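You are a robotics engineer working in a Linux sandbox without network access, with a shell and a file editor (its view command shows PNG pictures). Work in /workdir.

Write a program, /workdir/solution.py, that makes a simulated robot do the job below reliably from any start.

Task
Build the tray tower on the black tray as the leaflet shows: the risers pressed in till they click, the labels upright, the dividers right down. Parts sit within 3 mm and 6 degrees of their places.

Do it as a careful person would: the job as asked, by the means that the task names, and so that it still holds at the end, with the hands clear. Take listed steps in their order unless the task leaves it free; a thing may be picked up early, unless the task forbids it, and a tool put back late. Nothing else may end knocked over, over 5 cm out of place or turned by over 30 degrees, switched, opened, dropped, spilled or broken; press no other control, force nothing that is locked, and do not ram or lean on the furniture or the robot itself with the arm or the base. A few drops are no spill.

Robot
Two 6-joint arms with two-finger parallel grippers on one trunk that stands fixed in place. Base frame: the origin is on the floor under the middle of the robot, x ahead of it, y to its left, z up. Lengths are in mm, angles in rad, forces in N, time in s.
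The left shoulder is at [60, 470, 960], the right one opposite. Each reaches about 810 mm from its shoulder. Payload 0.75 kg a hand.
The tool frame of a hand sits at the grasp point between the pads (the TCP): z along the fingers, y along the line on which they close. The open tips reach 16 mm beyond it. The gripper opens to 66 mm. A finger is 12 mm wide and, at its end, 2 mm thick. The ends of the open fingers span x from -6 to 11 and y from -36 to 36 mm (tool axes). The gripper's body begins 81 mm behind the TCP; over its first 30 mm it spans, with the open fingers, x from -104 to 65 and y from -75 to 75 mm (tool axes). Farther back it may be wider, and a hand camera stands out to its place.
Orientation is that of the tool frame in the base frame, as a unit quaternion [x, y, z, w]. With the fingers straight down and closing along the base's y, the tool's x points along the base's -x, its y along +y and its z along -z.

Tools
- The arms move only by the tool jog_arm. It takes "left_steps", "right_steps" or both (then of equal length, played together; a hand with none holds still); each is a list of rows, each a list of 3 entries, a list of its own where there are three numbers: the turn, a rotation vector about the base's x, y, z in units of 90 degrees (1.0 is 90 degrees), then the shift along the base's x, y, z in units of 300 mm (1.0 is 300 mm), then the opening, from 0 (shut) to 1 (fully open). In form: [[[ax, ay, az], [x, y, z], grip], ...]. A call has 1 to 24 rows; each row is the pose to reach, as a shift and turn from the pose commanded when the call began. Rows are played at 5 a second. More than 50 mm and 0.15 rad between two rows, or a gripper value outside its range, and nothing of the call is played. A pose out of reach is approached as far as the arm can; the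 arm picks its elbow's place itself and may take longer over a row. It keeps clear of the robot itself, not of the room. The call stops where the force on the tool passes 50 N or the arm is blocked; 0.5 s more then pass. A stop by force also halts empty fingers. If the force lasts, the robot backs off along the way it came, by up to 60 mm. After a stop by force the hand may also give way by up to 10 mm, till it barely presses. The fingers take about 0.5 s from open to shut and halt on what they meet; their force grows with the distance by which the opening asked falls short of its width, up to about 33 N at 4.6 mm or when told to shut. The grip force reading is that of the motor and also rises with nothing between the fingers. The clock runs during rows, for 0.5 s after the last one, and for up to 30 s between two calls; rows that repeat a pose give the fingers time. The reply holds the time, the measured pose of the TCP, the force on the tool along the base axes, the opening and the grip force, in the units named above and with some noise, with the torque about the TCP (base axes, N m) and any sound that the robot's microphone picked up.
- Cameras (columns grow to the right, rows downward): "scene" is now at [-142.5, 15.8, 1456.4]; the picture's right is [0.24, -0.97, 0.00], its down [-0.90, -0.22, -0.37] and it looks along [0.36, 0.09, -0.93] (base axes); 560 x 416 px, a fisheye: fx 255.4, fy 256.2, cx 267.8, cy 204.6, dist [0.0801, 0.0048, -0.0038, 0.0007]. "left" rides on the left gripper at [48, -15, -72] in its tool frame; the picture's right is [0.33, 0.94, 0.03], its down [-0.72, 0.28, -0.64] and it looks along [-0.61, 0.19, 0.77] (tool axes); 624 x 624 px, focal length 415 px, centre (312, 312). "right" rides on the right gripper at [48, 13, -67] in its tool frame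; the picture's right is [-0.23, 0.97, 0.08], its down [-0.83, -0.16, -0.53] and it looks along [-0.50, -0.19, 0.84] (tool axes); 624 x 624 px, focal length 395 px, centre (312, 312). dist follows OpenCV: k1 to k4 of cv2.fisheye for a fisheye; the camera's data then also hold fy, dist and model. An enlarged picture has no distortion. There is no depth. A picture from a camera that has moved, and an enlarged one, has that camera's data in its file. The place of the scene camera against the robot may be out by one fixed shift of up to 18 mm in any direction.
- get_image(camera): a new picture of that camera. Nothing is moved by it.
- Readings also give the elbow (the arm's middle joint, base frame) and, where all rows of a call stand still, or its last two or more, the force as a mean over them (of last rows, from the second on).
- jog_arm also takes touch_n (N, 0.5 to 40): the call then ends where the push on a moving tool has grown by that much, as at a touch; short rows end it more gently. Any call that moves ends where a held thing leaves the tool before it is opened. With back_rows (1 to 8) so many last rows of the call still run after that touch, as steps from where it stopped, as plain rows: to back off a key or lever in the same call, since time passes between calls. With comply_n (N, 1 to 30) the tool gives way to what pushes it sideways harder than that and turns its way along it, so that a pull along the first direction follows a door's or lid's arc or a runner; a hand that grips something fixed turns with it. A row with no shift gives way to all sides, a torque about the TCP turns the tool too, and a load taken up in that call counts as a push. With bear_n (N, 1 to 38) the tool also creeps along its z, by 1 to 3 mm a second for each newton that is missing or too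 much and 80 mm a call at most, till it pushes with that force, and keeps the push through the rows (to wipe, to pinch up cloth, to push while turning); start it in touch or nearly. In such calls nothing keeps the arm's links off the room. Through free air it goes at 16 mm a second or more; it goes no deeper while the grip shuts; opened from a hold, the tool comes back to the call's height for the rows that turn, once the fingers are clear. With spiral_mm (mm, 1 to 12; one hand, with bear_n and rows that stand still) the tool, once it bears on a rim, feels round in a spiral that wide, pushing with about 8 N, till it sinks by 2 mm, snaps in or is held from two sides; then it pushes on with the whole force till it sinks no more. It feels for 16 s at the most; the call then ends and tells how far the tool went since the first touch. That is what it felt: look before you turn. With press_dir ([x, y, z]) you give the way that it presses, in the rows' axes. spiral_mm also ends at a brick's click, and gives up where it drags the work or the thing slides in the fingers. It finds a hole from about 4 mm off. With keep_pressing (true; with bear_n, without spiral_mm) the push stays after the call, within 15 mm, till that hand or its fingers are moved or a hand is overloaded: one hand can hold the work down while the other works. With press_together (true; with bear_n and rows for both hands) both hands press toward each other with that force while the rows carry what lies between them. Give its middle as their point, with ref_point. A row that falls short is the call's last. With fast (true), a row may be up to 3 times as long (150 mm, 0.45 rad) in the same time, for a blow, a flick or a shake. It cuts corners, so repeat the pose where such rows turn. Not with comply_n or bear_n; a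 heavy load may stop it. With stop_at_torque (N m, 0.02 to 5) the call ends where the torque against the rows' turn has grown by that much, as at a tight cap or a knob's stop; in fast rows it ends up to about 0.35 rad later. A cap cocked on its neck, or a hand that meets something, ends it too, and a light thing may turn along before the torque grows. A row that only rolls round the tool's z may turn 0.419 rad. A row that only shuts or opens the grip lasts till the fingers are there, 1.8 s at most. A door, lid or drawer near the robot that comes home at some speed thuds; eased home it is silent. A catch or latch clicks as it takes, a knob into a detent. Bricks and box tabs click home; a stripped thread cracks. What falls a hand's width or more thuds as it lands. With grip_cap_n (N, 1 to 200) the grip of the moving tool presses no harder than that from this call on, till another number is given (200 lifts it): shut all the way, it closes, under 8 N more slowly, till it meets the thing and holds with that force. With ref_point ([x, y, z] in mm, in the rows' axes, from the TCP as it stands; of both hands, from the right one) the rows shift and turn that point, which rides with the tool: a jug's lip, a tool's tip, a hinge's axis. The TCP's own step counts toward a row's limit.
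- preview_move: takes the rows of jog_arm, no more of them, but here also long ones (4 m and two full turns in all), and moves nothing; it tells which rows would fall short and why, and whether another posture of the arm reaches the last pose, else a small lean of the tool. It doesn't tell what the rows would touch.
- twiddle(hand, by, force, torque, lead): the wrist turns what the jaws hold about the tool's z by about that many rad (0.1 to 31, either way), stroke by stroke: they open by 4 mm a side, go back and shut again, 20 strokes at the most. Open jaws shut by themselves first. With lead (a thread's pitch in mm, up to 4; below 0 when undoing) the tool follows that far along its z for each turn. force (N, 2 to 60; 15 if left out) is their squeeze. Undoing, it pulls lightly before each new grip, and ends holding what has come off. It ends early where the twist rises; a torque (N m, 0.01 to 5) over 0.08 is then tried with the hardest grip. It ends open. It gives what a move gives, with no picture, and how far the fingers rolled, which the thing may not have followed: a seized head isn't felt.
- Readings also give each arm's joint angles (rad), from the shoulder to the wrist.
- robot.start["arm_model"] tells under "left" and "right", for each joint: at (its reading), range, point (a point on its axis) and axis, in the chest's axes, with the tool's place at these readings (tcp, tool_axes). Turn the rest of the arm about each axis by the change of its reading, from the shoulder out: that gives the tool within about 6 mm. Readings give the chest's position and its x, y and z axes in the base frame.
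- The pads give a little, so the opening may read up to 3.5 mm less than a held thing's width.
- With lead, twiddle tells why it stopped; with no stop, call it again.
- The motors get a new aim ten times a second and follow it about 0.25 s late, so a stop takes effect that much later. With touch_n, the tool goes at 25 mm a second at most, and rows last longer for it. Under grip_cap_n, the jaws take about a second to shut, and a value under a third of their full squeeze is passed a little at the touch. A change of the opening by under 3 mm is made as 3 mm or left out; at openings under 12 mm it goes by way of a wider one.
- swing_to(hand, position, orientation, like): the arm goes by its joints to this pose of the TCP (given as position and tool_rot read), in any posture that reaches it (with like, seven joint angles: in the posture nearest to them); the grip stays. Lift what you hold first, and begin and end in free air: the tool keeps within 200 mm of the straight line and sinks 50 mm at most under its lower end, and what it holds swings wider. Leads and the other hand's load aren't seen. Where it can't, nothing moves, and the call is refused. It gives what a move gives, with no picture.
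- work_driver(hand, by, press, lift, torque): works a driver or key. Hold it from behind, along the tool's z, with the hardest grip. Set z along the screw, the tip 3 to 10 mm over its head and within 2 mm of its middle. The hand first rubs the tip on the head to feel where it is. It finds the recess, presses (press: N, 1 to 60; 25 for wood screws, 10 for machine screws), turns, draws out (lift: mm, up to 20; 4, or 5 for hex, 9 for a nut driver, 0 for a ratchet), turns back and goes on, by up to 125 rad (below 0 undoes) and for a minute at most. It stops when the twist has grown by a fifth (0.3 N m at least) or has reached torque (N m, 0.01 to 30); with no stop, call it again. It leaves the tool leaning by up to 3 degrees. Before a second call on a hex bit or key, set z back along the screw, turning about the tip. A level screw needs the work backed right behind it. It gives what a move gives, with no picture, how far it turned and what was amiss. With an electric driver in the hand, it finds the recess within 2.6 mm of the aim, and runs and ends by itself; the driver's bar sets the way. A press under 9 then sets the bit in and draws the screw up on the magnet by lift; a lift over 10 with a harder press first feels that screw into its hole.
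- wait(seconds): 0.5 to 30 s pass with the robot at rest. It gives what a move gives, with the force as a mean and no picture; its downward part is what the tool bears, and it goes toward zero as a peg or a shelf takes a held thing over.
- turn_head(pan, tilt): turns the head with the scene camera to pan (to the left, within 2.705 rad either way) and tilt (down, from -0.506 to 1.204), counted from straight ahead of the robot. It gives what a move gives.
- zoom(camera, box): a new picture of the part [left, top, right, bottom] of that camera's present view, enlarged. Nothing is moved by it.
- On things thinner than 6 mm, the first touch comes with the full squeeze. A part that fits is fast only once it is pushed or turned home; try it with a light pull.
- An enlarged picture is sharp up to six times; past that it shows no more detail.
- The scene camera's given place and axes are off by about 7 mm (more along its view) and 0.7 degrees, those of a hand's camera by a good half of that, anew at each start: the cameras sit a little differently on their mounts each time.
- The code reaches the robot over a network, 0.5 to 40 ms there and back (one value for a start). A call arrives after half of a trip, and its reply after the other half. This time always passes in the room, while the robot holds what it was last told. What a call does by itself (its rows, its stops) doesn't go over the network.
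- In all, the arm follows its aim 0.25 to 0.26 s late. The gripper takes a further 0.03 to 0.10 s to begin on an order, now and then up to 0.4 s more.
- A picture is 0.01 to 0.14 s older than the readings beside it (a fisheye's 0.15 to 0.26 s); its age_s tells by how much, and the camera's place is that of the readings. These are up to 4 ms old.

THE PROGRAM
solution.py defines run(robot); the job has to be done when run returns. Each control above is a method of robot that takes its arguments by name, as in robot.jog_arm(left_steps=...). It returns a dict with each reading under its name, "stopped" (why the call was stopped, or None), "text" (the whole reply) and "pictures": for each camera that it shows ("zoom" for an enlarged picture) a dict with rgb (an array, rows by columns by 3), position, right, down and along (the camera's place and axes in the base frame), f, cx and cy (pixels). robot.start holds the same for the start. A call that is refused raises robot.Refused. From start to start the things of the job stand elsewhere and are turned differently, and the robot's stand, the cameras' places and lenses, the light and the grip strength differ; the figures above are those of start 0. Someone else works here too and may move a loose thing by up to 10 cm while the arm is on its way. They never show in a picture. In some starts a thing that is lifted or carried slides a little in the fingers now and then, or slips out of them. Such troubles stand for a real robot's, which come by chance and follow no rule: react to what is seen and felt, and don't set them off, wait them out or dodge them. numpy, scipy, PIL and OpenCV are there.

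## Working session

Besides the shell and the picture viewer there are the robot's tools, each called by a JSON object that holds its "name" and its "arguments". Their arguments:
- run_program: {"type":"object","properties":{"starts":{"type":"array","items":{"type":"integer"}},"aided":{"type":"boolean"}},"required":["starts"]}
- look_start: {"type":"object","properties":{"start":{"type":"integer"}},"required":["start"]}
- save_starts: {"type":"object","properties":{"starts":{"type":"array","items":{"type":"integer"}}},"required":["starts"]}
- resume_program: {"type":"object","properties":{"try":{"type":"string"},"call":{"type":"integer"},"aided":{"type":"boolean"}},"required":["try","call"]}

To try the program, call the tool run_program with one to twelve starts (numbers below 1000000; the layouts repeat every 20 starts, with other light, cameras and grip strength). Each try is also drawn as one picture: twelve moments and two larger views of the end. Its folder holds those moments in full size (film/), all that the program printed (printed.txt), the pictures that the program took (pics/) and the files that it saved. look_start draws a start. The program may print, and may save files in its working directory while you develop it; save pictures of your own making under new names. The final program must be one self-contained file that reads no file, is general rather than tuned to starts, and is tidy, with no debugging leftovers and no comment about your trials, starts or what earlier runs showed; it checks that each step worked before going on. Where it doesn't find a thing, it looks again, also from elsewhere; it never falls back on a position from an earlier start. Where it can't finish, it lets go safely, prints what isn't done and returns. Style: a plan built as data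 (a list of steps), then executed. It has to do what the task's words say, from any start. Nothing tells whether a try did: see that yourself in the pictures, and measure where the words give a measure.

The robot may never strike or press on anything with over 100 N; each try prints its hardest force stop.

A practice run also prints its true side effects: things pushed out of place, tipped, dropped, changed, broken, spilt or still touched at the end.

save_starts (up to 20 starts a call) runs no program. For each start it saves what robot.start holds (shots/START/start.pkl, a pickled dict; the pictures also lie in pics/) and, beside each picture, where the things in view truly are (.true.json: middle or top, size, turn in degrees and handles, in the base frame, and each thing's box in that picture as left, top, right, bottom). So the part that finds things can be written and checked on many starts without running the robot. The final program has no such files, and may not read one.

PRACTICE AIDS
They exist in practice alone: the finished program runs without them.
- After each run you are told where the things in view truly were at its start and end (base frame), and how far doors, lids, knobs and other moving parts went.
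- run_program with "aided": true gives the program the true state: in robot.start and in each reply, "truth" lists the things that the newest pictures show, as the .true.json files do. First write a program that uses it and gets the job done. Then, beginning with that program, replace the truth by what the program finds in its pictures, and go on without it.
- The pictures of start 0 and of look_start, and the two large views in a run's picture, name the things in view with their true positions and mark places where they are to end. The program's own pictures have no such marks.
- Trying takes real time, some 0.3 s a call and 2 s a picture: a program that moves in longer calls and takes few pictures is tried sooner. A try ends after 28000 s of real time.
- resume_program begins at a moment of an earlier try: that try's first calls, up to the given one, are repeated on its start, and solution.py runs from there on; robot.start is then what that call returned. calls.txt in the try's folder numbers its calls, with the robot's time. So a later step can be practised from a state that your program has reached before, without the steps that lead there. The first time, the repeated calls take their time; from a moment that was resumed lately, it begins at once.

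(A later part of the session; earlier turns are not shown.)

```bash
cd /workdir && cat src/a_geom.py src/b_shapes.py
```

```text
from collections import namedtuple
from copy import copy
from itertools import permutations, product

import cv2
import numpy as np
from scipy.sparse.csgraph import dijkstra
from scipy.spatial import ConvexHull, KDTree
from scipy.spatial.transform import Rotation

DEG = np.pi / 180
X, Y, Z = np.eye(3)
norm = np.linalg.norm
inv = np.linalg.inv


# ---------------------------------------------------------------------------
# Poses: 4 x 4 matrices, lengths in mm
# ---------------------------------------------------------------------------

def pose(rotation=None, position=(0, 0, 0)):
    out = np.eye(4)
    out[:3, 3] = position
    if rotation is not None:
        out[:3, :3] = rotation
    return out


def rotation_of(vector):
    return cv2.Rodrigues(np.array(vector, float))[0]


def vector_of(rotation):
    return Rotation.from_matrix(rotation).as_rotvec()


def shift(x=0.0, y=0.0, z=0.0):
    return pose(position=(x, y, z))


def turn(axis, angle):
    return pose(rotation_of(axis * angle))


def carry(frame, points):
    """Points given in a frame, in the axes that the frame itself is given in."""
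    return np.asarray(points, float) @ frame[:3, :3].T + frame[:3, 3]


def nudged(frame, twist):
    """The frame shifted by twist[:3] and turned about its own origin by twist[3:]."""
    return pose(rotation_of(twist[3:]) @ frame[:3, :3], frame[:3, 3] + twist[:3])


def twist_to(goal, frame):
    """The twist that nudges the frame into the goal."""
    return np.r_[goal[:3, 3] - frame[:3, 3], vector_of(goal[:3, :3] @ frame[:3, :3].T)]


def yaw_of(frame):
    return np.arctan2(frame[1, 0], frame[0, 0])


def lean_of(frame):
    return np.arccos(np.clip(frame[2, 2], -1, 1))


def wrapped(angle):
    return (angle + np.pi) % (2 * np.pi) - np.pi


def unit(vectors):
    return vectors / np.maximum(norm(vectors, axis=-1, keepdims=True), 1e-12)


# ---------------------------------------------------------------------------
# Shapes: unions of convex solids, with the edges that a camera can see
# ---------------------------------------------------------------------------

def distances(points, planes, counts):
    """A lower bound on each point's distance from solids that have so many of the planes each; negative inside."""
    heights = planes[:, :3] @ points.T + planes[:, 3:]
    return np.maximum.reduceat(heights, np.cumsum(counts) - counts).min(0)


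class Shape:
    SPACING = 2.0

    def __init__(self, material):
        self.material = material
        self.solids = []
        self.creases = []
        self.marks = []
        self.flanks = []
        self.wires = []

    def count(self, length):
        return max(1, int(round(length / self.SPACING)))

    def along(self, start, end):
        n = self.count(norm(end - start))
        return start + (np.arange(n)[:, None] + 0.5) / n * (end - start)

    def solid(self, corners):
        corners = np.array(corners, float)
        hull = ConvexHull(corners)
        planes = hull.equations.round(5)
        self.solids.append((corners, np.unique(planes, axis=0)))
        for face, k in np.argwhere((planes[hull.neighbors] != planes[:, None]).any(2)):
            self.wires.append(self.along(*corners[np.delete(hull.simplices[face], k)]))
        return self

    def line(self, start, end):
        start, end = np.array(start, float), np.array(end, float)
        points = self.along(start, end)
        self.marks.append(np.c_[points, np.tile((end - start) / len(points), (len(points), 1))])

    def ring(self, x, y, z, radius):
        n = self.count(3 * np.pi * radius)
        cos, sin = np.cos(np.arange(n) * 2 * np.pi / n), np.sin(np.arange(n) * 2 * np.pi / n)
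        step = 2 * np.pi * radius / n
        self.marks.append(np.c_[x + radius * cos, y + radius * sin, np.full(n, z),
                                -step * sin, step * cos, np.zeros(n)])

    def prism(self, outline, axis, low, high):
        """A convex outline in the other two coordinates, drawn out along an axis."""
        low, high = sorted((low, high))
        lower = np.insert(np.array(outline, float), axis, low, axis=1)
        upper = np.insert(np.array(outline, float), axis, high, axis=1)
        up = np.eye(3)[axis]
        sides = unit(np.cross(np.roll(lower, -1, 0) - lower, up))
        sides *= np.sign(sides[0] @ (lower[0] - lower.mean(0)))
        for i in range(len(lower)):
            j = (i + 1) % len(lower)
            self.creases += [(lower[i], lower[j], sides[i], -up), (upper[i], upper[j], sides[i], up)]
            if sides[i] @ sides[j] < 0.8:
                self.creases.append((lower[j], upper[j], sides[i], sides[j]))
        return self.solid(np.r_[lower, upper])

    def box(self, x0, x1, y0, y1, z0, z1):
        return self.prism([(x0, y0), (x1, y0), (x1, y1), (x0, y1)], 2, z0, z1)

    def lathe(self, x, y, profile):
        """A convex body of revolution about an upright axis; the profile lists (radius, z)."""
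        profile = np.array(profile, float)
        for start, end in zip(profile, profile[1:]):
            samples = self.along(start, end)
            self.flanks.append(np.c_[np.tile((x, y), (len(samples), 1)), samples,
                                     np.tile((end - start) / len(samples), (len(samples), 1))])
        return self.solid([(x + r * np.cos(a), y + r * np.sin(a), z)
                           for r, z in profile for a in np.arange(12) * 30 * DEG])

    def finish(self):
        """Keeps of the solids' edges what no neighbouring solid covers or continues."""
        self.planes = np.concatenate([planes for _, planes in self.solids])
        self.counts = [len(planes) for _, planes in self.solids]
        edges = [np.zeros((0, 6))] + self.marks
        probes = [np.full((sum(map(len, edges)), 2, 3), 1e6)]
        for start, end, first, second in self.creases:
            points = self.along(start, end)
            edges.append(np.c_[points, np.tile((end - start) / len(points), (len(points), 1))])
            aside = [0.3 * a - 0.1 * unit(b - a * (a @ b)) for a, b in ((first, second), (second, first))]
            probes.append(points[:, None] + np.array(aside))
        self.free = (self.distance(np.concatenate(probes).reshape(-1, 3)) > 0).reshape(-1, 2).all(1)
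        self.all_edges = np.concatenate(edges)
        self.edges = self.all_edges[self.free]
        self.flanks = np.concatenate([np.zeros((0, 6))] + self.flanks)
        self.corners = np.concatenate([corners for corners, _ in self.solids])
        self.low, self.high = self.corners.min(0), self.corners.max(0)
        self.middle, self.radius = (self.low + self.high) / 2, norm(self.high - self.low) / 2
        wires = np.concatenate(self.wires)
        self.wires = wires[np.unique(wires // 4, axis=0, return_index=True)[1]]
        return self

    def distance(self, points):
        return distances(points, self.planes, self.counts)

    def above(self, height):
        """The same shape, sunk so deep in a holder that only its upper edges show."""
        shape = copy(self)
        shape.edges, shape.flanks = self.edges[self.edges[:, 2] >= height], self.flanks[self.flanks[:, 3] >= height]
        return shape

    def contour(self, eye):
        """Edge samples as rows of point and step, with the flanks of round parts as seen from the eye."""
        x, y, r, z, dr, dz = self.flanks.T
        cos = (r + dr / dz * (eye[2] - z)) / np.maximum(np.hypot(eye[0] - x, eye[1] - y), 1e-6)
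        bearing = np.arctan2(eye[1] - y, eye[0] - x)
        rows = [self.edges]
        for side in (-1, 1):
            a = bearing + side * np.arccos(np.clip(cos, -1, 1))
            rows.append(np.c_[x + r * np.cos(a), y + r * np.sin(a), z,
                              dr * np.cos(a), dr * np.sin(a), dz][abs(cos) < 0.97])
        return np.concatenate(rows)


# ---------------------------------------------------------------------------
# The kit and the robot as shapes. The kit's common scale is measured at run time.
# A part's origin is the middle of its foot; x runs along its length, for a tray from front to back.
# ---------------------------------------------------------------------------

HALF_LENGTH, HALF_WIDTH, WALL, FLOOR = 118.0, 88.0, 2.7, 3.0
MEMO_HEIGHT, FRONT_HEIGHT, PEN_HEIGHT = 39.1, 17.2, 31.1
SOCKETS = [(x, y) for x in (85.1, -85.1) for y in (-94.55, 94.55)]
NOTCHES = (56.07, 0.0, -56.07)
PLATE_HEIGHT, PLATE_HALF = 28.0, 1.5
RISER_LENGTH, RISER_RADIUS, PIN_RADIUS, LOWER_SHOULDER, UPPER_SHOULDER = 74.7, 6.55, 3.8, 17.9, 63.7
RISER_SEAT, STOREY = 22.0, 86.4
RACK_HEIGHT = 26.0
RACK_HOLES = [(x, y) for x in (-60.0, -20.0, 20.0, 60.0) for y in (-18.9, 18.9)]
PINCH = np.array([2.5, 0.0, 11.0])      # where the toed-in pads hold, in the tool's axes


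def with_sockets(shape, height):
    for x, y in SOCKETS:
        shape.lathe(x, y, [(8.95, 0), (8.95, height)])
        for z, radius in ((0, 8.95), (height, 8.95), (height - 1, 4.0)):
            shape.ring(x, y, z, radius)
    return shape.finish()


def memo_tray(material):
    shape, front, back = Shape(material), -HALF_LENGTH, HALF_LENGTH
    shape.box(front, back, -HALF_WIDTH, HALF_WIDTH, 0, FLOOR)
    shape.box(back - WALL, back, -HALF_WIDTH, HALF_WIDTH, FLOOR, MEMO_HEIGHT)
    shape.box(front, front + WALL, WALL - HALF_WIDTH, HALF_WIDTH - WALL, FLOOR, FRONT_HEIGHT)
    shape.box(front - 7, front, -34, 34, 0, FLOOR)
    flank = [(front, FLOOR), (back - WALL, FLOOR), (back - WALL, MEMO_HEIGHT),
             (front + 22.3, MEMO_HEIGHT), (front, FRONT_HEIGHT)]
    for side in (-1, 1):
        shape.prism(flank, 1, side * HALF_WIDTH, side * (HALF_WIDTH - WALL))
        shape.box(front - 3.95, front, side * 30.6, side * 34, FLOOR, 17.5)
        shape.box(front - 7, front - 3.95, side * 24.1, side * 34, FLOOR, 16.3)
    return with_sockets(shape, MEMO_HEIGHT)


def pen_tray():
    shape, length, width = Shape("white"), HALF_LENGTH - WALL, HALF_WIDTH - WALL
    shape.box(-HALF_LENGTH, HALF_LENGTH, -HALF_WIDTH, HALF_WIDTH, 0, FLOOR)
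    for side in (-1, 1):
        shape.box(side * HALF_LENGTH, side * length, -HALF_WIDTH, HALF_WIDTH, FLOOR, PEN_HEIGHT)
        shape.box(-length, length, side * HALF_WIDTH, side * width, FLOOR, PEN_HEIGHT)
        for cheek in (-1, 1):
            rib = np.array([(1.85, FLOOR), (5.1, FLOOR), (5.1, 30.2), (3.35, 30.2), (1.85, 26.2)]) * (cheek, 1)
            shape.prism(rib, 0, side * length, side * (length - 5.15))
            for x in NOTCHES:
                shape.prism(rib + (x, 0), 1, side * width, side * (width - 5.15))
    return with_sockets(shape, PEN_HEIGHT)


def plate(material, length, notches=(), web=(0, PLATE_HEIGHT)):
    """An upright plate; of each notch only the web between two heights is left."""
    shape = Shape(material)
    ends = [-length / 2] + [x + side * 1.85 for x in sorted(notches) for side in (-1, 1)] + [length / 2]
    for i, (start, end) in enumerate(zip(ends, ends[1:])):
        shape.box(start, end, -PLATE_HALF, PLATE_HALF, *(web if i % 2 else (0, PLATE_HEIGHT)))
    return shape.finish()


def riser():
    shape = Shape("steel")
    shape.lathe(0, 0, [(2.9, 0), (3.97, 1.8), (3.97, LOWER_SHOULDER)])
    shape.lathe(0, 0, [(RISER_RADIUS, LOWER_SHOULDER), (RISER_RADIUS, UPPER_SHOULDER)])
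    shape.lathe(0, 0, [(PIN_RADIUS, UPPER_SHOULDER), (PIN_RADIUS, 70.6), (2.0, RISER_LENGTH)])
    for z, radius in ((0, 2.9), (LOWER_SHOULDER, RISER_RADIUS), (UPPER_SHOULDER, RISER_RADIUS), (RISER_LENGTH, 2.0)):
        shape.ring(0, 0, z, radius)
    return shape.finish()


def block(length, width, height):
    return Shape("wood").box(-length / 2, length / 2, -width / 2, width / 2, 0, height).finish()


def on_leaflet(right, up):
    """A point of the leaflet's leaning page, from its lower left corner."""
    return np.array([up * np.sin(32 * DEG), -right, up * np.cos(32 * DEG)])


def leaflet(size):
    page = size * np.array([on_leaflet(right, up) for right in (0, 417) for up in (0, 299)])
    return Shape("white").solid(np.r_[page, page[1::2] * (1, 1, 0)]).finish()


def finger_edges(side):
    """The edges that a hand camera sees of a finger whose tip lies at y = 0 of the tool."""
    shape = Shape("black")
    near_tip, far_tip, near_nail, far_nail, far_root, near_root, back, window, far_sill, near_sill = np.array([
        (7.95, -0.06, 15.79), (-2.09, -0.06, 15.34), (7.66, 1.61, 16.31), (-2.09, 1.61, 15.34),
        (-23.88, 6.11, -44.54), (19.59, 6.11, -44.37), (13.81, 15.2, -14.39),
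        (1.57, 1.84, -1.79), (-13.73, 6.11, -44.5), (9.95, 6.11, -44.41)]) * (1, side, 1)
    for start, end in ((near_tip, far_tip), (near_tip, near_nail), (far_tip, far_root), (near_nail, back),
                       (near_tip, near_root), (window, far_sill), (window, near_sill)):
        shape.line(start, end)
    return shape.solid([near_tip, far_tip, near_nail, far_nail, far_root, near_root, back,
                        far_root + (0, side * 8, 0), near_root + (-3, side * 16, 0)]).finish()


def finger(side):
    shape = Shape("robot")
    shape.solid([(x, side * y, 16.4) for x in (-2.6, 8.5) for y in (-0.4, 2)]
                + [(x, side * y, -60) for x in (-30, 24) for y in (7, 37)])
    shape.solid([(x, side * y, z) for x, z in ((16, -20), (28, -36), (28, -85), (-36, -85), (-30, -60)) for y in (6, 34)])
    return shape.finish()


def palm():
    shape = Shape("robot").box(-45, 28, -64, 64, -115, -81).box(-32, 32, -34, 34, -225, -115)
    return shape.box(-104, -45, -28, 28, -135, -81).box(28, 70, -32, 32, -100, -68).finish()


def limb(half, start, end):
    return Shape("robot").box(-half, half, -half, half, start, end).finish()


def trunk():
    shape = Shape("robot").box(-200, 200, -620, 620, 780, 835)
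    for side in (-1, 1):
        shape.lathe(60, side * 470, [(100, 835), (75, 1000)])
    return shape.finish()
```

```bash
cd /workdir && cat src/f_arm.py src/g_kit.py
```

```text
# ---------------------------------------------------------------------------
# The arms and the cameras
# ---------------------------------------------------------------------------

FULL_OPENING = 66.0
FINGERS, FINGER_EDGES, PALM = [finger(1), finger(-1)], [finger_edges(1), finger_edges(-1)], palm()
LIMBS = [limb(45, 150, 330), limb(36, -30, 300)]


class Trouble(Exception):
    """Something went otherwise than planned."""


class Arm:
    STICTION = np.array([3.0, 12.0, 6.0, 2.0, 3.0, 3.0]) / 1000     # how far a joint trails its aim
    STIFFNESS = np.array([43.0, 265.0, 227.0, 78.0, 37.0, 10.0]) * 1000
    PLAY = all_round(0.45, 0.14)

    def __init__(self, robot, world, name):
        self.robot, self.world, self.name, self.reply = robot, world, name, robot.start
        self.side = 1 if name == "left" else -1
        self.chain = Chain(robot.start["arm_model"][name], np.array(robot.start["chest position"]))
        self.aim, self.opening = self.chain.inverse(self.reading()), FULL_OPENING
        self.held, self.grasp, self.exit, self.clicked = None, None, None, False
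        self.base = Node(world, None, pose())
        self.base.loosen(doubt(6, 4, 3, 0.3, 0.3, 0.1), self.chain.shoulder)
        self.joints = Joints(world, self.base, self.chain, self.aim)
        self.hand = Node(world, self.joints, pose(), self.PLAY, PALM)
        self.fingers = [Node(world, self.hand, pose(), shape=shape) for shape in FINGERS]
        self.mount = Node(world, self.hand, pose(), all_round(3.5, 0.25))
        self.camera = Node(world, self.mount, pose())
        self.limbs = [Node(world, self.base, pose(), shape=shape) for shape in LIMBS]
        self.limits = self.chain.limits.copy()
        self.limits[[2, 4], 0] = self.chain.crank + 0.15, 0.15       # a straight elbow or wrist can't be steered
        self.note(robot.start)

    def read(self, what):
        return np.array(self.reply[f"{self.name}_{what}"])

    def reading(self):
        return pose(Rotation.from_quat(self.read("tool_rot")).as_matrix(), self.read("position"))

    @property
    def angles(self):
        return self.joints.angles

    def note(self, reply):
        """Takes in new readings. What was learnt of the hand's play fades as the arm moves on."""
        self.reply = reply
        angles = self.chain.inverse(self.reading())
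        kept = np.exp(-norm(angles - self.angles) / 0.6)
        self.joints.angles = angles
        self.joints.correct(np.zeros(6))
        self.hand.local = nudged(pose(), kept * twist_to(self.hand.local, pose()))
        self.world.covariance[self.hand.span] *= kept
        self.world.covariance[:, self.hand.span] *= kept
        self.hand.loosen(self.PLAY * np.sqrt(1 - kept ** 2))
        for node, side in zip(self.fingers, (1, -1)):
            node.local = shift(y=side * self.read("grip_width") / 2)
        for node, frame in zip(self.limbs, self.chain.limbs(angles + self.joints.offsets)):
            node.local = frame

    def strain(self, angles, leeway=0.0):
        """How awkward postures are; endless beyond the joints' limits."""
        spare = np.minimum(angles - self.limits[:, 0], self.limits[:, 1] - angles)
        cost = 5 * (np.maximum((0.3, 0.3, 0.7, 0.4, 0.5, 0.4) - spare, 0) ** 2).sum(-1)
        return np.where(spare.min(-1) > 0.08 - leeway, cost + 0.12 * angles[..., 3] ** 2 + 0.02 * angles[..., 5] ** 2, np.inf)

    def tool_at(self, angles):
        return self.base.frame() @ self.chain.forward(angles + self.joints.offsets)[0] @ self.hand.local

    def solve(self, tool):
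        """The joint readings at which the tool truly has that pose."""
        return self.chain.inverse(inv(self.base.frame()) @ tool @ inv(self.hand.local)) - self.joints.offsets

    def send(self, aims):
        """Plays aims for the joints, one to a row."""
        for first in range(0, len(aims), 24):
            start, batch = self.chain.forward(self.aim)[0], aims[first:first + 24]
            twists = [twist_to(self.chain.forward(aim)[0], start) for aim in batch]
            rows = [[(t[3:] / (90 * DEG)).tolist(), (t[:3] / 300).tolist(), self.opening / FULL_OPENING]
                    for t in twists]
            try:
                self.note(self.robot.jog_arm(**{f"{self.name}_steps": rows}))
            except self.robot.Refused as refusal:
                raise Trouble(f"a move of the {self.name} arm was refused: {refusal}") from refusal
            self.aim = self.angles if self.reply["stopped"] else batch[-1]
            self.clicked |= "heard: snap" in self.reply["text"]
            if self.reply["stopped"]:
                raise Trouble(f"the {self.name} arm was stopped: {self.reply['stopped']}")
            if self.held and not self.feels_part():
                part, self.held = self.held, None
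                part.put(None, part.frame(), doubt())
                raise Trouble(f"the {part.name} has slipped out of the fingers")

    def ramp(self, start, end, stride):
        """Aims from one to another, with the tool going at most a stride of mm to a row."""
        steps = [self.chain.jacobian(start + share * (end - start)) @ (end - start) for share in (0, 0.25, 0.5, 0.75, 1)]
        rows = max(max(norm(step[:3]) / stride, norm(step[3:]) / min(0.13, stride / 150)) for step in steps)
        return list(np.linspace(start, end, int(rows) + 2)[1:])

    def follow(self, path, stride=35.0, rest=1):
        """Goes through free air by way of joint angles, leading each joint by its stiction."""
        aims, last, lead = [self.aim], self.angles, np.clip(self.aim - self.angles, -self.STICTION, self.STICTION)
        for angles in path:
            before, last = last, angles
            lead = np.where(abs(angles - before) > 0.0008, np.sign(angles - before) * self.STICTION, lead)
            aims += self.ramp(aims[-1], angles + lead, stride)
        self.send(aims[1:] + aims[-1:] * rest)
        dragged = (self.angles - before) * np.sign(lead) > 0.002
        self.aim = self.angles + np.where(dragged, lead, np.clip(self.aim - self.angles, -self.STICTION, self.STICTION))

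    def glide(self, tool, stride=12.0, rest=1):
        """Goes straight to a pose nearby."""
        start = self.hand.frame()
        twist = twist_to(tool, start)
        shares = np.linspace(0, 1, int(norm(twist[:3]) / 15) + 2)[1:]
        self.follow([self.solve(nudged(start, share * twist)) for share in shares], stride, rest)

    def settle(self, tool, points, tolerance):
        """Moves toward a pose till the given points of the tool are within a tolerance."""
        for _ in range(3):
            if norm((carry(self.hand.frame(), points) - carry(tool, points)) * (1, 1, 0.5), axis=-1).max() > tolerance:
                self.follow([self.solve(tool)], 10.0)

    def bear(self, tool, force, stride):
        """Aims for a pose, and so far beyond it that the soft joints push down there with a force."""
        angles = self.solve(tool)
        lead = np.clip((self.solve(shift(z=-1) @ tool) - angles) / 0.0005, -1, 1) * self.STICTION
        wrench = np.r_[-Z, np.cross(tool[:3, :3] @ PINCH, -Z)] * force
        aim = angles + lead + self.chain.jacobian(angles + self.joints.offsets).T @ wrench / self.STIFFNESS
        self.send(self.ramp(self.aim, aim, stride))

    def press(self, tool, limit, beyond=0.0, sway=0 * X):
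        """Pushes straight down to a pose or some mm beyond, harder where it sticks, up to a force or a click.

        Where it sticks well short of the pose, it also sways from side to side, ever wider.
        """
        def offset():
            return carry(self.hand.frame(), PINCH) - carry(tool, PINCH)

        force, trim, step, stalls, height = 0.0, np.zeros(3), 3.0, 0, offset()[2]
        while height > 1 - beyond and not self.clicked:
            aside = sway * stalls * (-1) ** stalls * (height > 3 and stalls < 7)
            goal = trim + aside + max(height - step, -beyond - 1) * Z
            self.bear(shift(*goal) @ tool, force, 2.0 if aside.any() else 6.0)
            gained, height = height - offset()[2], min(height, offset()[2])
            stalls = stalls + 1 if gained < 0.8 else 0
            if stalls > 1 and force >= limit and not aside.any():
                break
            trim = np.clip(trim - 0.6 * offset() * (1, 1, 0), -3 - force / 2, 3 + force / 2)
            force = np.clip(force + (2.5 + force / 8 if stalls else (step - gained) / 2), 0, limit)
            step = np.clip(2 * gained, 1.0, 5.0)
        if stalls or beyond:
            self.send(self.ramp(self.aim, self.angles, 15.0))

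    def grip(self, opening):
        self.opening = float(opening)
        self.send([self.aim] * 3)

    def feels_part(self):
        return self.grasp.width * 0.6 - 0.8 < self.read("grip_width") < self.grasp.width * 1.2 + 3

    def take(self, part):
        """Notes that the part is now centred between the shut fingers."""
        local = inv(self.hand.frame()) @ part.frame()
        spots = carry(part.sized(local), part.kind.turns[:, :3, :3] @ self.grasp.point)
        part.put(self.hand, shift(y=-min(spots - PINCH, key=norm)[1]) @ local, doubt())
        part.loosen(doubt(1, 0.4, 1, 3, 2, 1), PINCH)
        self.held, self.exit, part.shape, part.clicked = part, None, part.kind.shape, False

    def withdraw(self):
        """Leaves a tight place by the way that was noted on entering it; fingers that carry nothing open first."""
        if self.opening == 0 and not self.held:
            self.grip(self.grasp.opening)
        if self.exit is not None:
            self.glide(self.exit, 8.0 if self.held else 12.0)
            self.exit = None

    def shoot(self):
        view = View(self.robot.get_image(camera=self.name)["pictures"][self.name])
        self.camera.local = inv(self.reading()) @ view.stated
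        return view, self.camera

    def find_fingers(self):
        """Learns from a picture of the fingers where the camera sits on the hand."""
        for node, shape in zip(self.fingers, FINGER_EDGES):
            node.shape = shape
            node.put(self.hand, node.local, doubt(0.1, 0.2, 0.1))
        look = Look(self.world, [self.shoot()], self.fingers, hiding=[])
        if look.fit.support > 0.55:
            look.accept()
        for node, shape in zip(self.fingers, FINGERS):
            node.shape = shape
        return look.fit.support > 0.55


class Head:
    def __init__(self, robot, world):
        self.robot = robot
        robot.turn_head(pan=0.0, tilt=0.85)
        self.lens = robot.get_image(camera="scene")["pictures"]["scene"]
        self.stated = View(self.lens).stated
        self.camera = Node(world, None, self.stated, all_round(11, 0.6))

    def shoot(self, points, margin=6):
        """An enlarged picture that holds these points of the room."""
        x, y, z = carry(inv(self.camera.frame()), points).T
        angle = np.arctan2(np.hypot(x, y), z)
        radius = angle * np.polyval(np.r_[self.lens["dist"][::-1], 1], angle ** 2) / np.hypot(x, y)
        pixels = np.c_[self.lens["cx"] + self.lens["f"] * radius * x, self.lens["cy"] + self.lens["fy"] * radius * y]
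        size = np.array(self.lens["rgb"].shape[1::-1])
        half = np.clip(np.ptp(pixels, axis=0).max() / 2 + margin, 42, size.min() / 2 - 1)
        middle = np.clip((pixels.min(0) + pixels.max(0)) / 2, half, size - half)
        box = [int(edge) for edge in np.r_[middle - half, middle + half]]
        return View(self.robot.zoom(camera="scene", box=box)["pictures"]["zoom"]), self.camera


# ---------------------------------------------------------------------------
# The kinds of parts, and the ways to hold them
# ---------------------------------------------------------------------------

class Grasp:
    """Fingers on a point of a part, closing along y of the given axes and tilted from their z about it."""
    LEEWAY = 0.0

    def __init__(self, point, tilt, flip, width, cost=0.0, seats=True, axes=pose(), pad=PINCH):
        self.point, self.pad, self.width, self.seats = np.array(point, float), pad, width, seats
        self.rotation = (axes @ turn(Y, np.pi - tilt * DEG) @ turn(Z, np.pi * flip))[:3, :3]
        self.cost = cost + (tilt / 80) ** 2
        self.opening = width + 13

    def frame(self, scale):
        return pose(self.rotation, self.point * scale - self.rotation @ self.pad)


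class PresentGrasp(Grasp):
    """The grasp that an arm truly has on its part, for which some mm less room have to do."""
    LEEWAY = 2.5

    def __init__(self, arm):
        grip = inv(arm.held.local)
        super().__init__(carry(grip, PINCH) / arm.held.scale, 0, 0, arm.grasp.width, seats=arm.grasp.seats)
        self.rotation = grip[:3, :3]


def tray_grasps(offsets, width):
    return [Grasp((x, side * (HALF_WIDTH - width / 2), 13), tilt, flip, width, (tilt / 45) ** 2)
            for x, side, tilt, flip in product(offsets, (-1, 1), range(-50, 51, 10), (0, 1))]


def plate_grasps(offsets):
    return [Grasp((x, 0, PLATE_HEIGHT - 5), tilt, flip, 2 * PLATE_HALF, abs(x) / 60)
            for x, tilt, flip in product(offsets, range(-60, 61, 10), (0, 1))]


def riser_grasps():
    return [Grasp((0, 0, z), tilt, flip, 2 * RISER_RADIUS, cost)
            for (z, cost), tilt, flip in product(((54, 0), (31, 0.4)), range(0, 71, 7), (0, 1))]


def pin_grasps():
    """On a riser's upper pin, with the fingers' lowest corner just over the shoulder."""
    return [Grasp((tilt / 8 - 5, 0, UPPER_SHOULDER + 2), tilt, flip, 2 * PIN_RADIUS, pad=corner)
            for tilt, (flip, corner) in product(range(0, 71, 7), enumerate([(8, 0, 15.8), (-2.1, 0, 15.4)]))]


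class Kind:
    """A part looks the same in so many turns about z, and its foot is entry over its place when it meets its seat.

    The forces are those with which it is set on the seat's rim, pushed in, and pressed home by one of the presses.
    In its holder its foot is raised over the table, and sunk so deep in the holder.
    """

    def __init__(self, name, shape, turns, entry=0.0, forces=(), grasps=(), presses=(), raised=0.0, sunk=0.0):
        self.name, self.shape, self.entry, self.forces = name, shape, entry, forces
        self.turns = np.array([turn(Z, 2 * np.pi * k / turns) for k in range(turns)])
        self.grasps, self.presses, self.raised, self.stored = grasps, presses, raised, shape.above(sunk)
        self.dip = 4.0 if shape.high[1] == PLATE_HALF else 0.0      # by how much one corner goes ahead


BLACK_TRAY, BLUE_TRAY = (Kind(f"{colour} tray", memo_tray(colour), 1, RISER_LENGTH - UPPER_SHOULDER, (7, 8, 14),
                              tray_grasps([2], WALL), tray_grasps([-60, 60], WALL)) for colour in ("black", "blue"))
PEN_TRAY = Kind("pen tray", pen_tray(), 2, RISER_LENGTH - UPPER_SHOULDER, (7, 8, 14),
                tray_grasps([0], WALL + 5.15), tray_grasps([-28, 28], WALL))
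GREEN_LABEL, RED_LABEL = (Kind(f"{colour} label", plate(colour, 60), 2, 14.5, (4, 5, 7),
                               plate_grasps([0, -18, 18]), plate_grasps([0]), 6.0, 8.0) for colour in ("green", "red"))
LONG_DIVIDER = Kind("long divider", plate("teal", 228.5, NOTCHES, (0, 14)), 2, PLATE_HEIGHT, (4, 6, 12),
                    plate_grasps([-14, 14, -40, 40]), plate_grasps([-80, -28, 28, 80]), 5.0, 9.0)
SHORT_DIVIDER = Kind("short divider", plate("orange", 168.5, [0], (14, PLATE_HEIGHT)), 2, PLATE_HEIGHT, (4, 6, 12),
                     plate_grasps([-16, 16, -36, 36]), plate_grasps([-55, -20, 20, 55]), 5.0, 9.0)
RISER = Kind("riser", riser(), 24, LOWER_SHOULDER, (7, 13, 38), riser_grasps(), pin_grasps(), 7.8, 17.0)
RACK = Kind("rack", block(160, 66, RACK_HEIGHT), 2)

TRAYS = [BLUE_TRAY, BLACK_TRAY, PEN_TRAY]
KIT = [*TRAYS, LONG_DIVIDER, *[SHORT_DIVIDER] * 3, GREEN_LABEL, RED_LABEL, RACK, *[RISER] * 8]


class Seat(namedtuple("Seat", "base local")):
    """A part's place on a tray or the table."""

    def frame(self):
        return self.base.frame() @ pose(self.local[:3, :3], self.local[:3, 3] * self.base.scale)

    def nearest(self, part):
        """The place, in that one of the part's look-alike turns which is nearest to its present one."""
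        return max(self.frame() @ part.kind.turns, key=lambda frame: frame[:3, 0] @ part.frame()[:3, 0])

    def misfit(self, part, points):
        return carry(part.sized(), points) - carry(part.sized(self.nearest(part)), points)

    def rise(self, part):
        return self.misfit(part, part.shape.corners)[:, 2].max()

    def has_entered(self, part):
        return self.rise(part) < part.kind.entry - 4 and norm(self.misfit(part, (0, 0, 0))[:2]) < 3.5

    def keep(self, part):
        part.attach(self.base, all_round(0.3, 0.3 / part.shape.radius / DEG))
        part.fitted = True
```

```bash
cd /workdir && cat src/j_work.py src/k_job.py src/z_dev.py
```

```text
# ---------------------------------------------------------------------------
# Picking, passing, putting and pressing, with a look before and after each
# ---------------------------------------------------------------------------

def pointing(position, heading, tilt):
    """A pose of the tool whose fingers are tilted from straight down toward a heading."""
    return shift(*position) @ turn(Z, heading) @ turn(Y, np.pi - tilt)


class Worker:
    GAZE = np.array([-0.42, 0.0, 0.9])      # from the tool toward the middle of its camera's view

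    def __init__(self, robot):
        self.world = World()
        self.arms = [Arm(robot, self.world, name) for name in ("left", "right")]
        self.bench = Bench(robot, self.world)
        self.planner = Planner(self.bench, self.arms)

    def travel(self, arm, tool):
        arm.withdraw()
        arm.follow(self.planner.room(arm.base).way(arm, arm.solve(tool)), 24.0 if arm.held else 38.0, rest=2)

    def park(self, arm):
        tool = pointing((200, arm.side * 720, 1090), arm.side * 0.9, 0.3)
        if norm(arm.angles - arm.solve(tool)) > 0.3:
            self.travel(arm, tool)

    def call(self, arm, tool):
        """Brings one arm in, with the other out of its way."""
        self.park(self.arms[arm is self.arms[0]])
        self.travel(arm, tool)

    def gaze(self, arm, spot, distance, heading=0.0, tilt=0.0):
        """Turns an arm's camera on a spot, from as steeply above as it reaches. Tells whether it does."""
        bearing, room = np.arctan2(*(spot - arm.chain.shoulder)[1::-1]), self.planner.still_room()
        for lean in sorted(np.arange(-0.4, 1.0, 0.1), key=abs):
            tool = (shift(*spot) @ turn(Z, bearing) @ turn(Y, -lean) @ pointing((0, 0, 0), heading, tilt)
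                    @ shift(*-distance * self.GAZE))
            if arm.strain(arm.solve(tool)) < 1.5 and room.arm_gap(arm, arm.solve(tool), arm.opening) > 11:
                self.call(arm, tool)
                return True
        return False

    def calibrate(self, arm):
        """Learns the errors of an arm's readings from pictures of its fingers, a tray near it and the black tray."""
        trays = [thing for thing in self.bench.things if thing.kind in TRAYS and thing.parent]
        near, black = min(trays, key=lambda tray: norm(tray.middle() - arm.chain.shoulder)), self.bench.tower
        for tray, distance, heading, tilt in ((near, 200, 0.0, 0.0), (near, 130, 1.3, -0.3), (near, 150, -1.3, -0.2),
                                              (black, 260, -0.5, 0.0), (black, 150, 0.7, 0.0)):
            reached = self.gaze(arm, tray.middle(), distance, heading, tilt)
            for opening in (25, FULL_OPENING) if heading == 0 else ():
                arm.grip(opening)
                arm.find_fingers()
            if reached:
                observe(self.world, [arm.shoot()], [tray], 4000)

    def see(self, arms, things):
        shots = [arm.shoot() for arm in arms] + [self.bench.head.shoot(things[0].corners())]
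        for thing in things:
            thing.unsettle()
        if not observe(self.world, shots, things):
            raise Trouble(f"the {' or the '.join(thing.name for thing in things)} is not where it was thought to be")

    def close_in(self, part, hold, tool, away):
        """Brings the open fingers round a part from where away(mm) is, and shuts them."""
        arm, grasp = hold
        arm.exit = arm.hand.frame()
        self.see([arm], [part])
        arm.glide(away(HOVER / 3))
        self.see([arm], [part])
        arm.glide(tool())
        arm.settle(tool(), [PINCH], 0.9)
        arm.grasp = grasp
        arm.grip(0)
        if not arm.feels_part():
            raise Trouble(f"the fingers have missed the {part.name}")

    def reach_down(self, part, hold, spin):
        def tool():
            return part.frame() @ spin @ hold.grasp.frame(part.scale)

        hold.arm.withdraw()
        hold.arm.opening = hold.grasp.opening
        self.call(hold.arm, shift(z=HOVER) @ tool())
        self.close_in(part, hold, tool, lambda mm: shift(z=mm) @ tool())

    def pick(self, part, hold, spin):
        part.unsettle(5)
        self.reach_down(part, hold, spin)
        hold.arm.take(part)
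        hold.arm.exit = shift(z=HOVER) @ hold.arm.hand.frame()
        hold.arm.withdraw()
        self.see([hold.arm], [part])

    def hand_over(self, part, giver, taker, meeting):
        spin = self.planner.match(part, giver.grasp, taker.grasp)[0]

        def tool():
            return part.frame() @ spin @ taker.grasp.frame(part.scale)

        self.call(giver.arm, meeting)
        taker.arm.opening = taker.grasp.opening
        self.travel(taker.arm, tool() @ shift(z=-HOVER))
        self.close_in(part, taker, tool, lambda mm: tool() @ shift(z=-mm))
        giver.arm.held, giver.arm.exit = None, giver.arm.hand.frame() @ shift(z=-HOVER)
        taker.arm.take(part)
        giver.arm.withdraw()
        self.see([taker.arm], [part])

    def put(self, arm, seat, spin):
        """Lowers the held part into its seat, lifting it and aiming anew while it lands on the rim.

        A plate goes in with one corner first, which is then moved up to the end of the slot.
        """
        part, kind = arm.held, arm.held.kind
        things = [part] + [seat.base] * isinstance(seat.base, Thing)

        def tool(height, dip=0.0, along=0.0):
            slanted = shift(along, 0, height) @ turn(Y, dip / part.shape.high[0])
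            return seat.frame() @ spin @ slanted @ inv(part.local)

        def feet():
            return carry(part.sized(part.local), part.shape.corners[part.shape.corners[:, 2] == 0])

        self.call(arm, tool(HOVER))
        arm.exit, arm.clicked = arm.hand.frame(), False
        self.see([arm], things)
        dip = min((-kind.dip, kind.dip), key=lambda dip: arm.strain(arm.solve(tool(kind.entry, dip))))
        for _ in range(5):
            arm.glide(tool(kind.entry + kind.dip + 5, dip, -dip / 3))
            self.see([arm], things)
            arm.settle(tool(kind.entry + kind.dip + 4, dip, -dip / 3), feet(), 0.9)
            if dip:
                arm.press(tool(kind.entry, dip, -dip / 3), kind.forces[0])
                arm.glide(tool(kind.entry - 1, dip, dip / 3))
            arm.press(tool(kind.entry - 7, 0.0, dip / 4), kind.forces[0])
            part.unsettle(2)
            self.see([arm], things)
            if seat.has_entered(part):
                return self.push_in(arm, seat, tool(0), kind.forces[1])
            arm.glide(shift(z=8) @ arm.hand.frame())
        raise Trouble(f"the {part.name} does not go into its seat")

    def push_in(self, arm, seat, tool, force):
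        """Pushes the held part down its seat, lets go of it and looks how far it has got."""
        part = arm.held
        arm.press(tool, force, 4.0, seat.frame()[:3, 0] * part.kind.dip / 4)
        if arm.clicked or seat.misfit(part, (0, 0, 0))[2] < 2:
            part.attach(seat.base, all_round(0.7, 0.7 / part.shape.radius / DEG), seat.nearest(part))
        else:
            part.attach(seat.base, doubt(0.7, 0.7, 2, 3, 3, 0.5))
        part.clicked, arm.held, arm.exit = arm.clicked, None, shift(z=HOVER) @ arm.hand.frame()
        arm.withdraw()
        part.unsettle()
        self.see([arm], [part] + [seat.base] * isinstance(seat.base, Thing))

    def press_home(self, part, seat):
        hold, stance = self.planner.pressing(part, seat)
        self.reach_down(part, hold, stance.frame)
        part.attach(hold.arm.hand)
        hold.arm.held, hold.arm.clicked = part, False
        self.push_in(hold.arm, seat, seat.nearest(part) @ stance.frame @ hold.grasp.frame(part.scale), part.kind.forces[2])


# ---------------------------------------------------------------------------
# The plan, and working through it
# ---------------------------------------------------------------------------

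Step = namedtuple("Step", "kind base local")


def tower_plan(labels):
    """The leaflet's steps: a kind of part, the tray that takes it, and its place in that tray's axes."""
    across, steps = turn(Z, np.pi / 2), []
    for tray, label, next_tray in zip((BLACK_TRAY, BLUE_TRAY), labels, (BLUE_TRAY, PEN_TRAY)):
        steps.append(Step(label, tray, shift(-HALF_LENGTH - 2.0, 0, FLOOR) @ across))
        steps += [Step(RISER, tray, shift(x, y, RISER_SEAT)) for x, y in SOCKETS]
        steps.append(Step(next_tray, tray, shift(z=STOREY)))
    steps.append(Step(LONG_DIVIDER, PEN_TRAY, shift(z=FLOOR)))
    return steps + [Step(SHORT_DIVIDER, PEN_TRAY, shift(x, 0, FLOOR) @ across) for x in NOTCHES]


class Builder(Worker):
    def prepare(self):
        for arm in self.arms:
            arm.glide(shift(z=70) @ arm.hand.frame(), 25.0, rest=0)
            self.park(arm)
        self.bench.survey()
        for arm in self.arms[::-1]:
            self.calibrate(arm)
        self.bench.read_leaflet()
        self.bench.find_clutter()

    def choose(self, kind, seat):
        """Of the loose parts of a kind, the one that is on its way or else the easiest to bring."""
        loose = [part for part in self.bench.all(kind) if part.parent and not part.fitted]
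        loose = [part for part in loose if part.shape is kind.shape] or loose
        if not loose:
            raise Trouble(f"no {kind.name} is to be seen")
        return loose[0] if len(loose) == 1 else min(loose, key=lambda part: self.planner.route(part, seat.frame())[0])

    def advance(self, part, seat):
        """Takes a part over the next leg of its way to a seat."""
        legs = self.planner.route(part, seat.frame())[1]
        if not legs:
            raise Trouble(f"no grasp takes the {part.name} to its place")
        (first, start), (second, stance) = legs[:2]
        if first.arm.held is not part:
            self.pick(part, first, start.frame)
        elif second is not first:
            self.hand_over(part, first, second, stance.frame)
        else:
            self.put(first.arm, seat, stance.frame)

    def recover(self):
        for arm in self.arms:
            arm.withdraw()
        for arm in self.arms:
            if not arm.held:
                self.park(arm)
        self.bench.survey()

    def do(self, step):
        """Works at a step till its part is seen to sit in its place."""
        seat, troubles, presses = Seat(self.bench.all(step.base)[0], step.local), 0, 0
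        while troubles < 4:
            try:
                part = self.choose(step.kind, seat)
                if part.parent is not seat.base or not seat.has_entered(part):
                    self.advance(part, seat)
                elif part.clicked or (part.kind is not RISER or presses > 1) and seat.rise(part) < 1.0 + 0.4 * presses:
                    return seat.keep(part)
                elif presses < 4:
                    presses += 1
                    self.press_home(part, seat)
                else:
                    break
            except Trouble as trouble:
                print(trouble)
                troubles += 1
                self.recover()
        raise Trouble(f"the {step.kind.name} could not be fitted")


def run(robot):
    builder = Builder(robot)
    builder.prepare()
    for step in tower_plan(builder.bench.labels):
        builder.do(step)
    for arm in builder.arms:
        builder.park(arm)

# ======================= DEV =======================
import pickle, time, os, traceback
np.set_printoptions(precision=2,suppress=True,linewidth=220)
LOG=open('log.txt','w')
def log(*a): print(*a,file=LOG,flush=True)
class Spy:
    def __init__(s,r): s.r=r; s.start=r.start; s.Refused=r.Refused; s.truth=r.start.get('truth'); s.n=0; s.t=0
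    def __getattr__(s,k):
        def f(**a):
            s.n+=1; o=getattr(s.r,k)(**a)
            if o.get('pictures') and o.get('truth'): s.truth=o['truth']
            s.t=o.get('time_s',s.t)
            if k not in('zoom','get_image'):
                extra=[l for l in o['text'].split('\n') if not l.startswith(('left_','right_','chest','head ','time','left joints','right joints','stops so far'))]
                if o['stopped'] or any('played' not in l or 'ound' in l for l in extra): log('   !',s.n,s.t,k,o['stopped'],extra)
            return o
        return f
def overlay(s,k=1.5,gam=0.7,text=''):
    im=np.uint8(255*(s.view.rgb[:,:,::-1]/255.)**gam); k=k*624/im.shape[0]
    im=cv2.resize(im,None,fx=k,fy=k,interpolation=cv2.INTER_CUBIC)
    for p,f,o in zip(s.pixels,s.found,s.outline):
        cv2.circle(im,tuple(np.int32(((p+.5)*k-.5)*16)),14,((0,255,0) if o else (0,255,255)) if f else (0,0,255),-1,cv2.LINE_AA,4)
    cv2.putText(im,text,(4,20),0,0.7,(255,0,255),2)
    return im
NL=[0]
def dump(world,shots,tag,things=()):
    NL[0]+=1; name=f'L{NL[0]:03d}_{tag}'; N=world.nodes
    st=[{k:(N.index(v) if isinstance(v,Node) else v) for k,v in vars(n).items() if k not in('world','shape','chain','kind') and not (isinstance(v,(list,tuple)) and any(isinstance(u,Node) for u in v))}|{'cls':type(n).__name__,'sid':SID(n.shape)} for n in N]
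    sh=[dict(png=cv2.imencode('.png',v.rgb)[1],f=v.focal,centre=v.centre,stated=v.stated,cam=N.index(c)) for v,c in shots]
    pickle.dump(dict(scale=world.scale,cov=np.float32(world.covariance),nodes=st,shots=sh,things=[N.index(t) for t in things],truth=SPY[0].truth),open(name+'.pkl','wb'))
    return name
def SID(s): return None if s is None else (s.material,len(s.solids),tuple(s.low.round(0)),tuple(s.high.round(0)),len(s.edges))
SPY=[None]
_init=Look.__init__; LAST=[]
def _look(self,world,shots,things,*a,**k): _init(self,world,shots,things,*a,**k); LAST.append(self); del LAST[:-12]
Look.__init__=_look
_observe=observe
def observe(world,shots,things,*a,**k):
    name=dump(world,shots,things[0].name.replace(' ','_'),things); t=time.time(); LAST.clear()
    ok=_observe(world,shots,things,*a,**k); l=[l for l in LAST if l.things is things][-1]
    txt=' '.join(f'{t.name[:3]}:{l.tally(t)[0]:.0f}/{l.tally(t)[1]:.2f}' for t in things)
    log('  ',name[:4],SPY[0].n,f'|x|={norm(LAST[0].fit.x):.1f}',txt,'WIDE'*(l is not LAST[1]),'' if ok else 'FAILED',f'{time.time()-t:.1f}s')
    if l.fit.sights: cv2.imwrite(f'{name}.jpg',np.hstack([cv2.resize(overlay(s,1.25,text=name+' '+txt),(780,780)) for s in l.fit.sights]))
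    return ok

MOV=[]
_send=Arm.send
def _s(self,aims,**k):
    q0,a0=self.angles.copy(),self.aim.copy(); _send(self,aims,**k)
    MOV.append(dict(n=SPY[0].n,h=self.name,q0=q0,a0=a0,a1=aims[-1],q1=self.angles.copy(),rows=len(aims),F=self.read('force'),M=self.read('moment'),qr=self.read('joint angles')[Chain.MOVING]*self.chain.signs))
Arm.send=_s

def tru(t):
    T=SPY[0].truth
    if not T or not isinstance(t,Thing): return ''
    key={'black tray':'tray','blue tray':'tray','pen tray':'pen'}.get(t.name,t.name.split()[-1]); c=[u for u in T if key in u['name']]
    if not c: return ''
    u=min(c,key=lambda u:norm(u['centre']-t.middle()))
    return f"[{t.name} true {np.array(u['centre'])} yaw {u['yaw']} tilt {u['tilt']} est-true {(t.middle()-u['centre']).round(1)} lean {lean_of(t.frame())/DEG:.1f}]"
def gs(h):
    R=h.grasp.rotation; return f"{h.arm.name[0]}{np.arctan2(R[0,2],-R[2,2])/DEG:.0f}{'f' if R[1,1]<0 else ''}@{h.grasp.point.round()}"
def desc(a):
    return a.name if isinstance(a,(Thing,Arm,Kind)) else gs(a) if isinstance(a,Hold) else a.kind.name+str(a.local[:3,3]) if isinstance(a,Step) else ''
def trace(cls,name,after=None):
    f=getattr(cls,name)
    def g(self,*a,**k):
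        if not after: log('=' if name=='do' else '>',SPY[0].n,SPY[0].t,f'r{time.time()-T0:.0f}',name,*filter(None,map(desc,a)))
        try: return f(self,*a,**k)
        finally:
            if after: after(self,*a)
    setattr(cls,name,g)
T0=time.time()
for n in('pick','hand_over','put','push_in','press_home','calibrate'): trace(Worker,n)
for n in('do','recover'): trace(Builder,n)
trace(Worker,'see',lambda s,arms,things:log('     ',tru(things[0])))
trace(Arm,'grip',lambda a,o:log('    grip',o,'w',a.read('grip_width'),a.read('gripper_force')))
trace(Arm,'bear',lambda a,T,F,st:log('    bear',SPY[0].n,f'{F:.0f}N','off',(carry(a.hand.frame(),PINCH)-carry(PT[0],PINCH)).round(1),'F',a.read('force'),'CLICK'*a.clicked))
PT=[None]; _press=Arm.press
def _p(s,T,*a,**k): PT[0]=T; return _press(s,T,*a,**k)
Arm.press=_p
trace(Seat,'has_entered',lambda s,p:log('    misfit',s.misfit(p,(0,0,0)).round(1),'rise',round(s.rise(p),1),'lean',round(lean_of(p.frame())/DEG,1)))
_print=print
def print(*a,**k):
    _print(*a,**k)
    if not k: log('PRINT',SPY[0].n,*a)
_run=run
def run(robot):
    SPY[0]=Spy(robot)
    try: _run(SPY[0])
    except Exception: log(traceback.format_exc()); _print(traceback.format_exc()[-400:])
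    pickle.dump(MOV,open('moves.pkl','wb'))
    _print('calls',SPY[0].n,'real',round(time.time()-T0))
```

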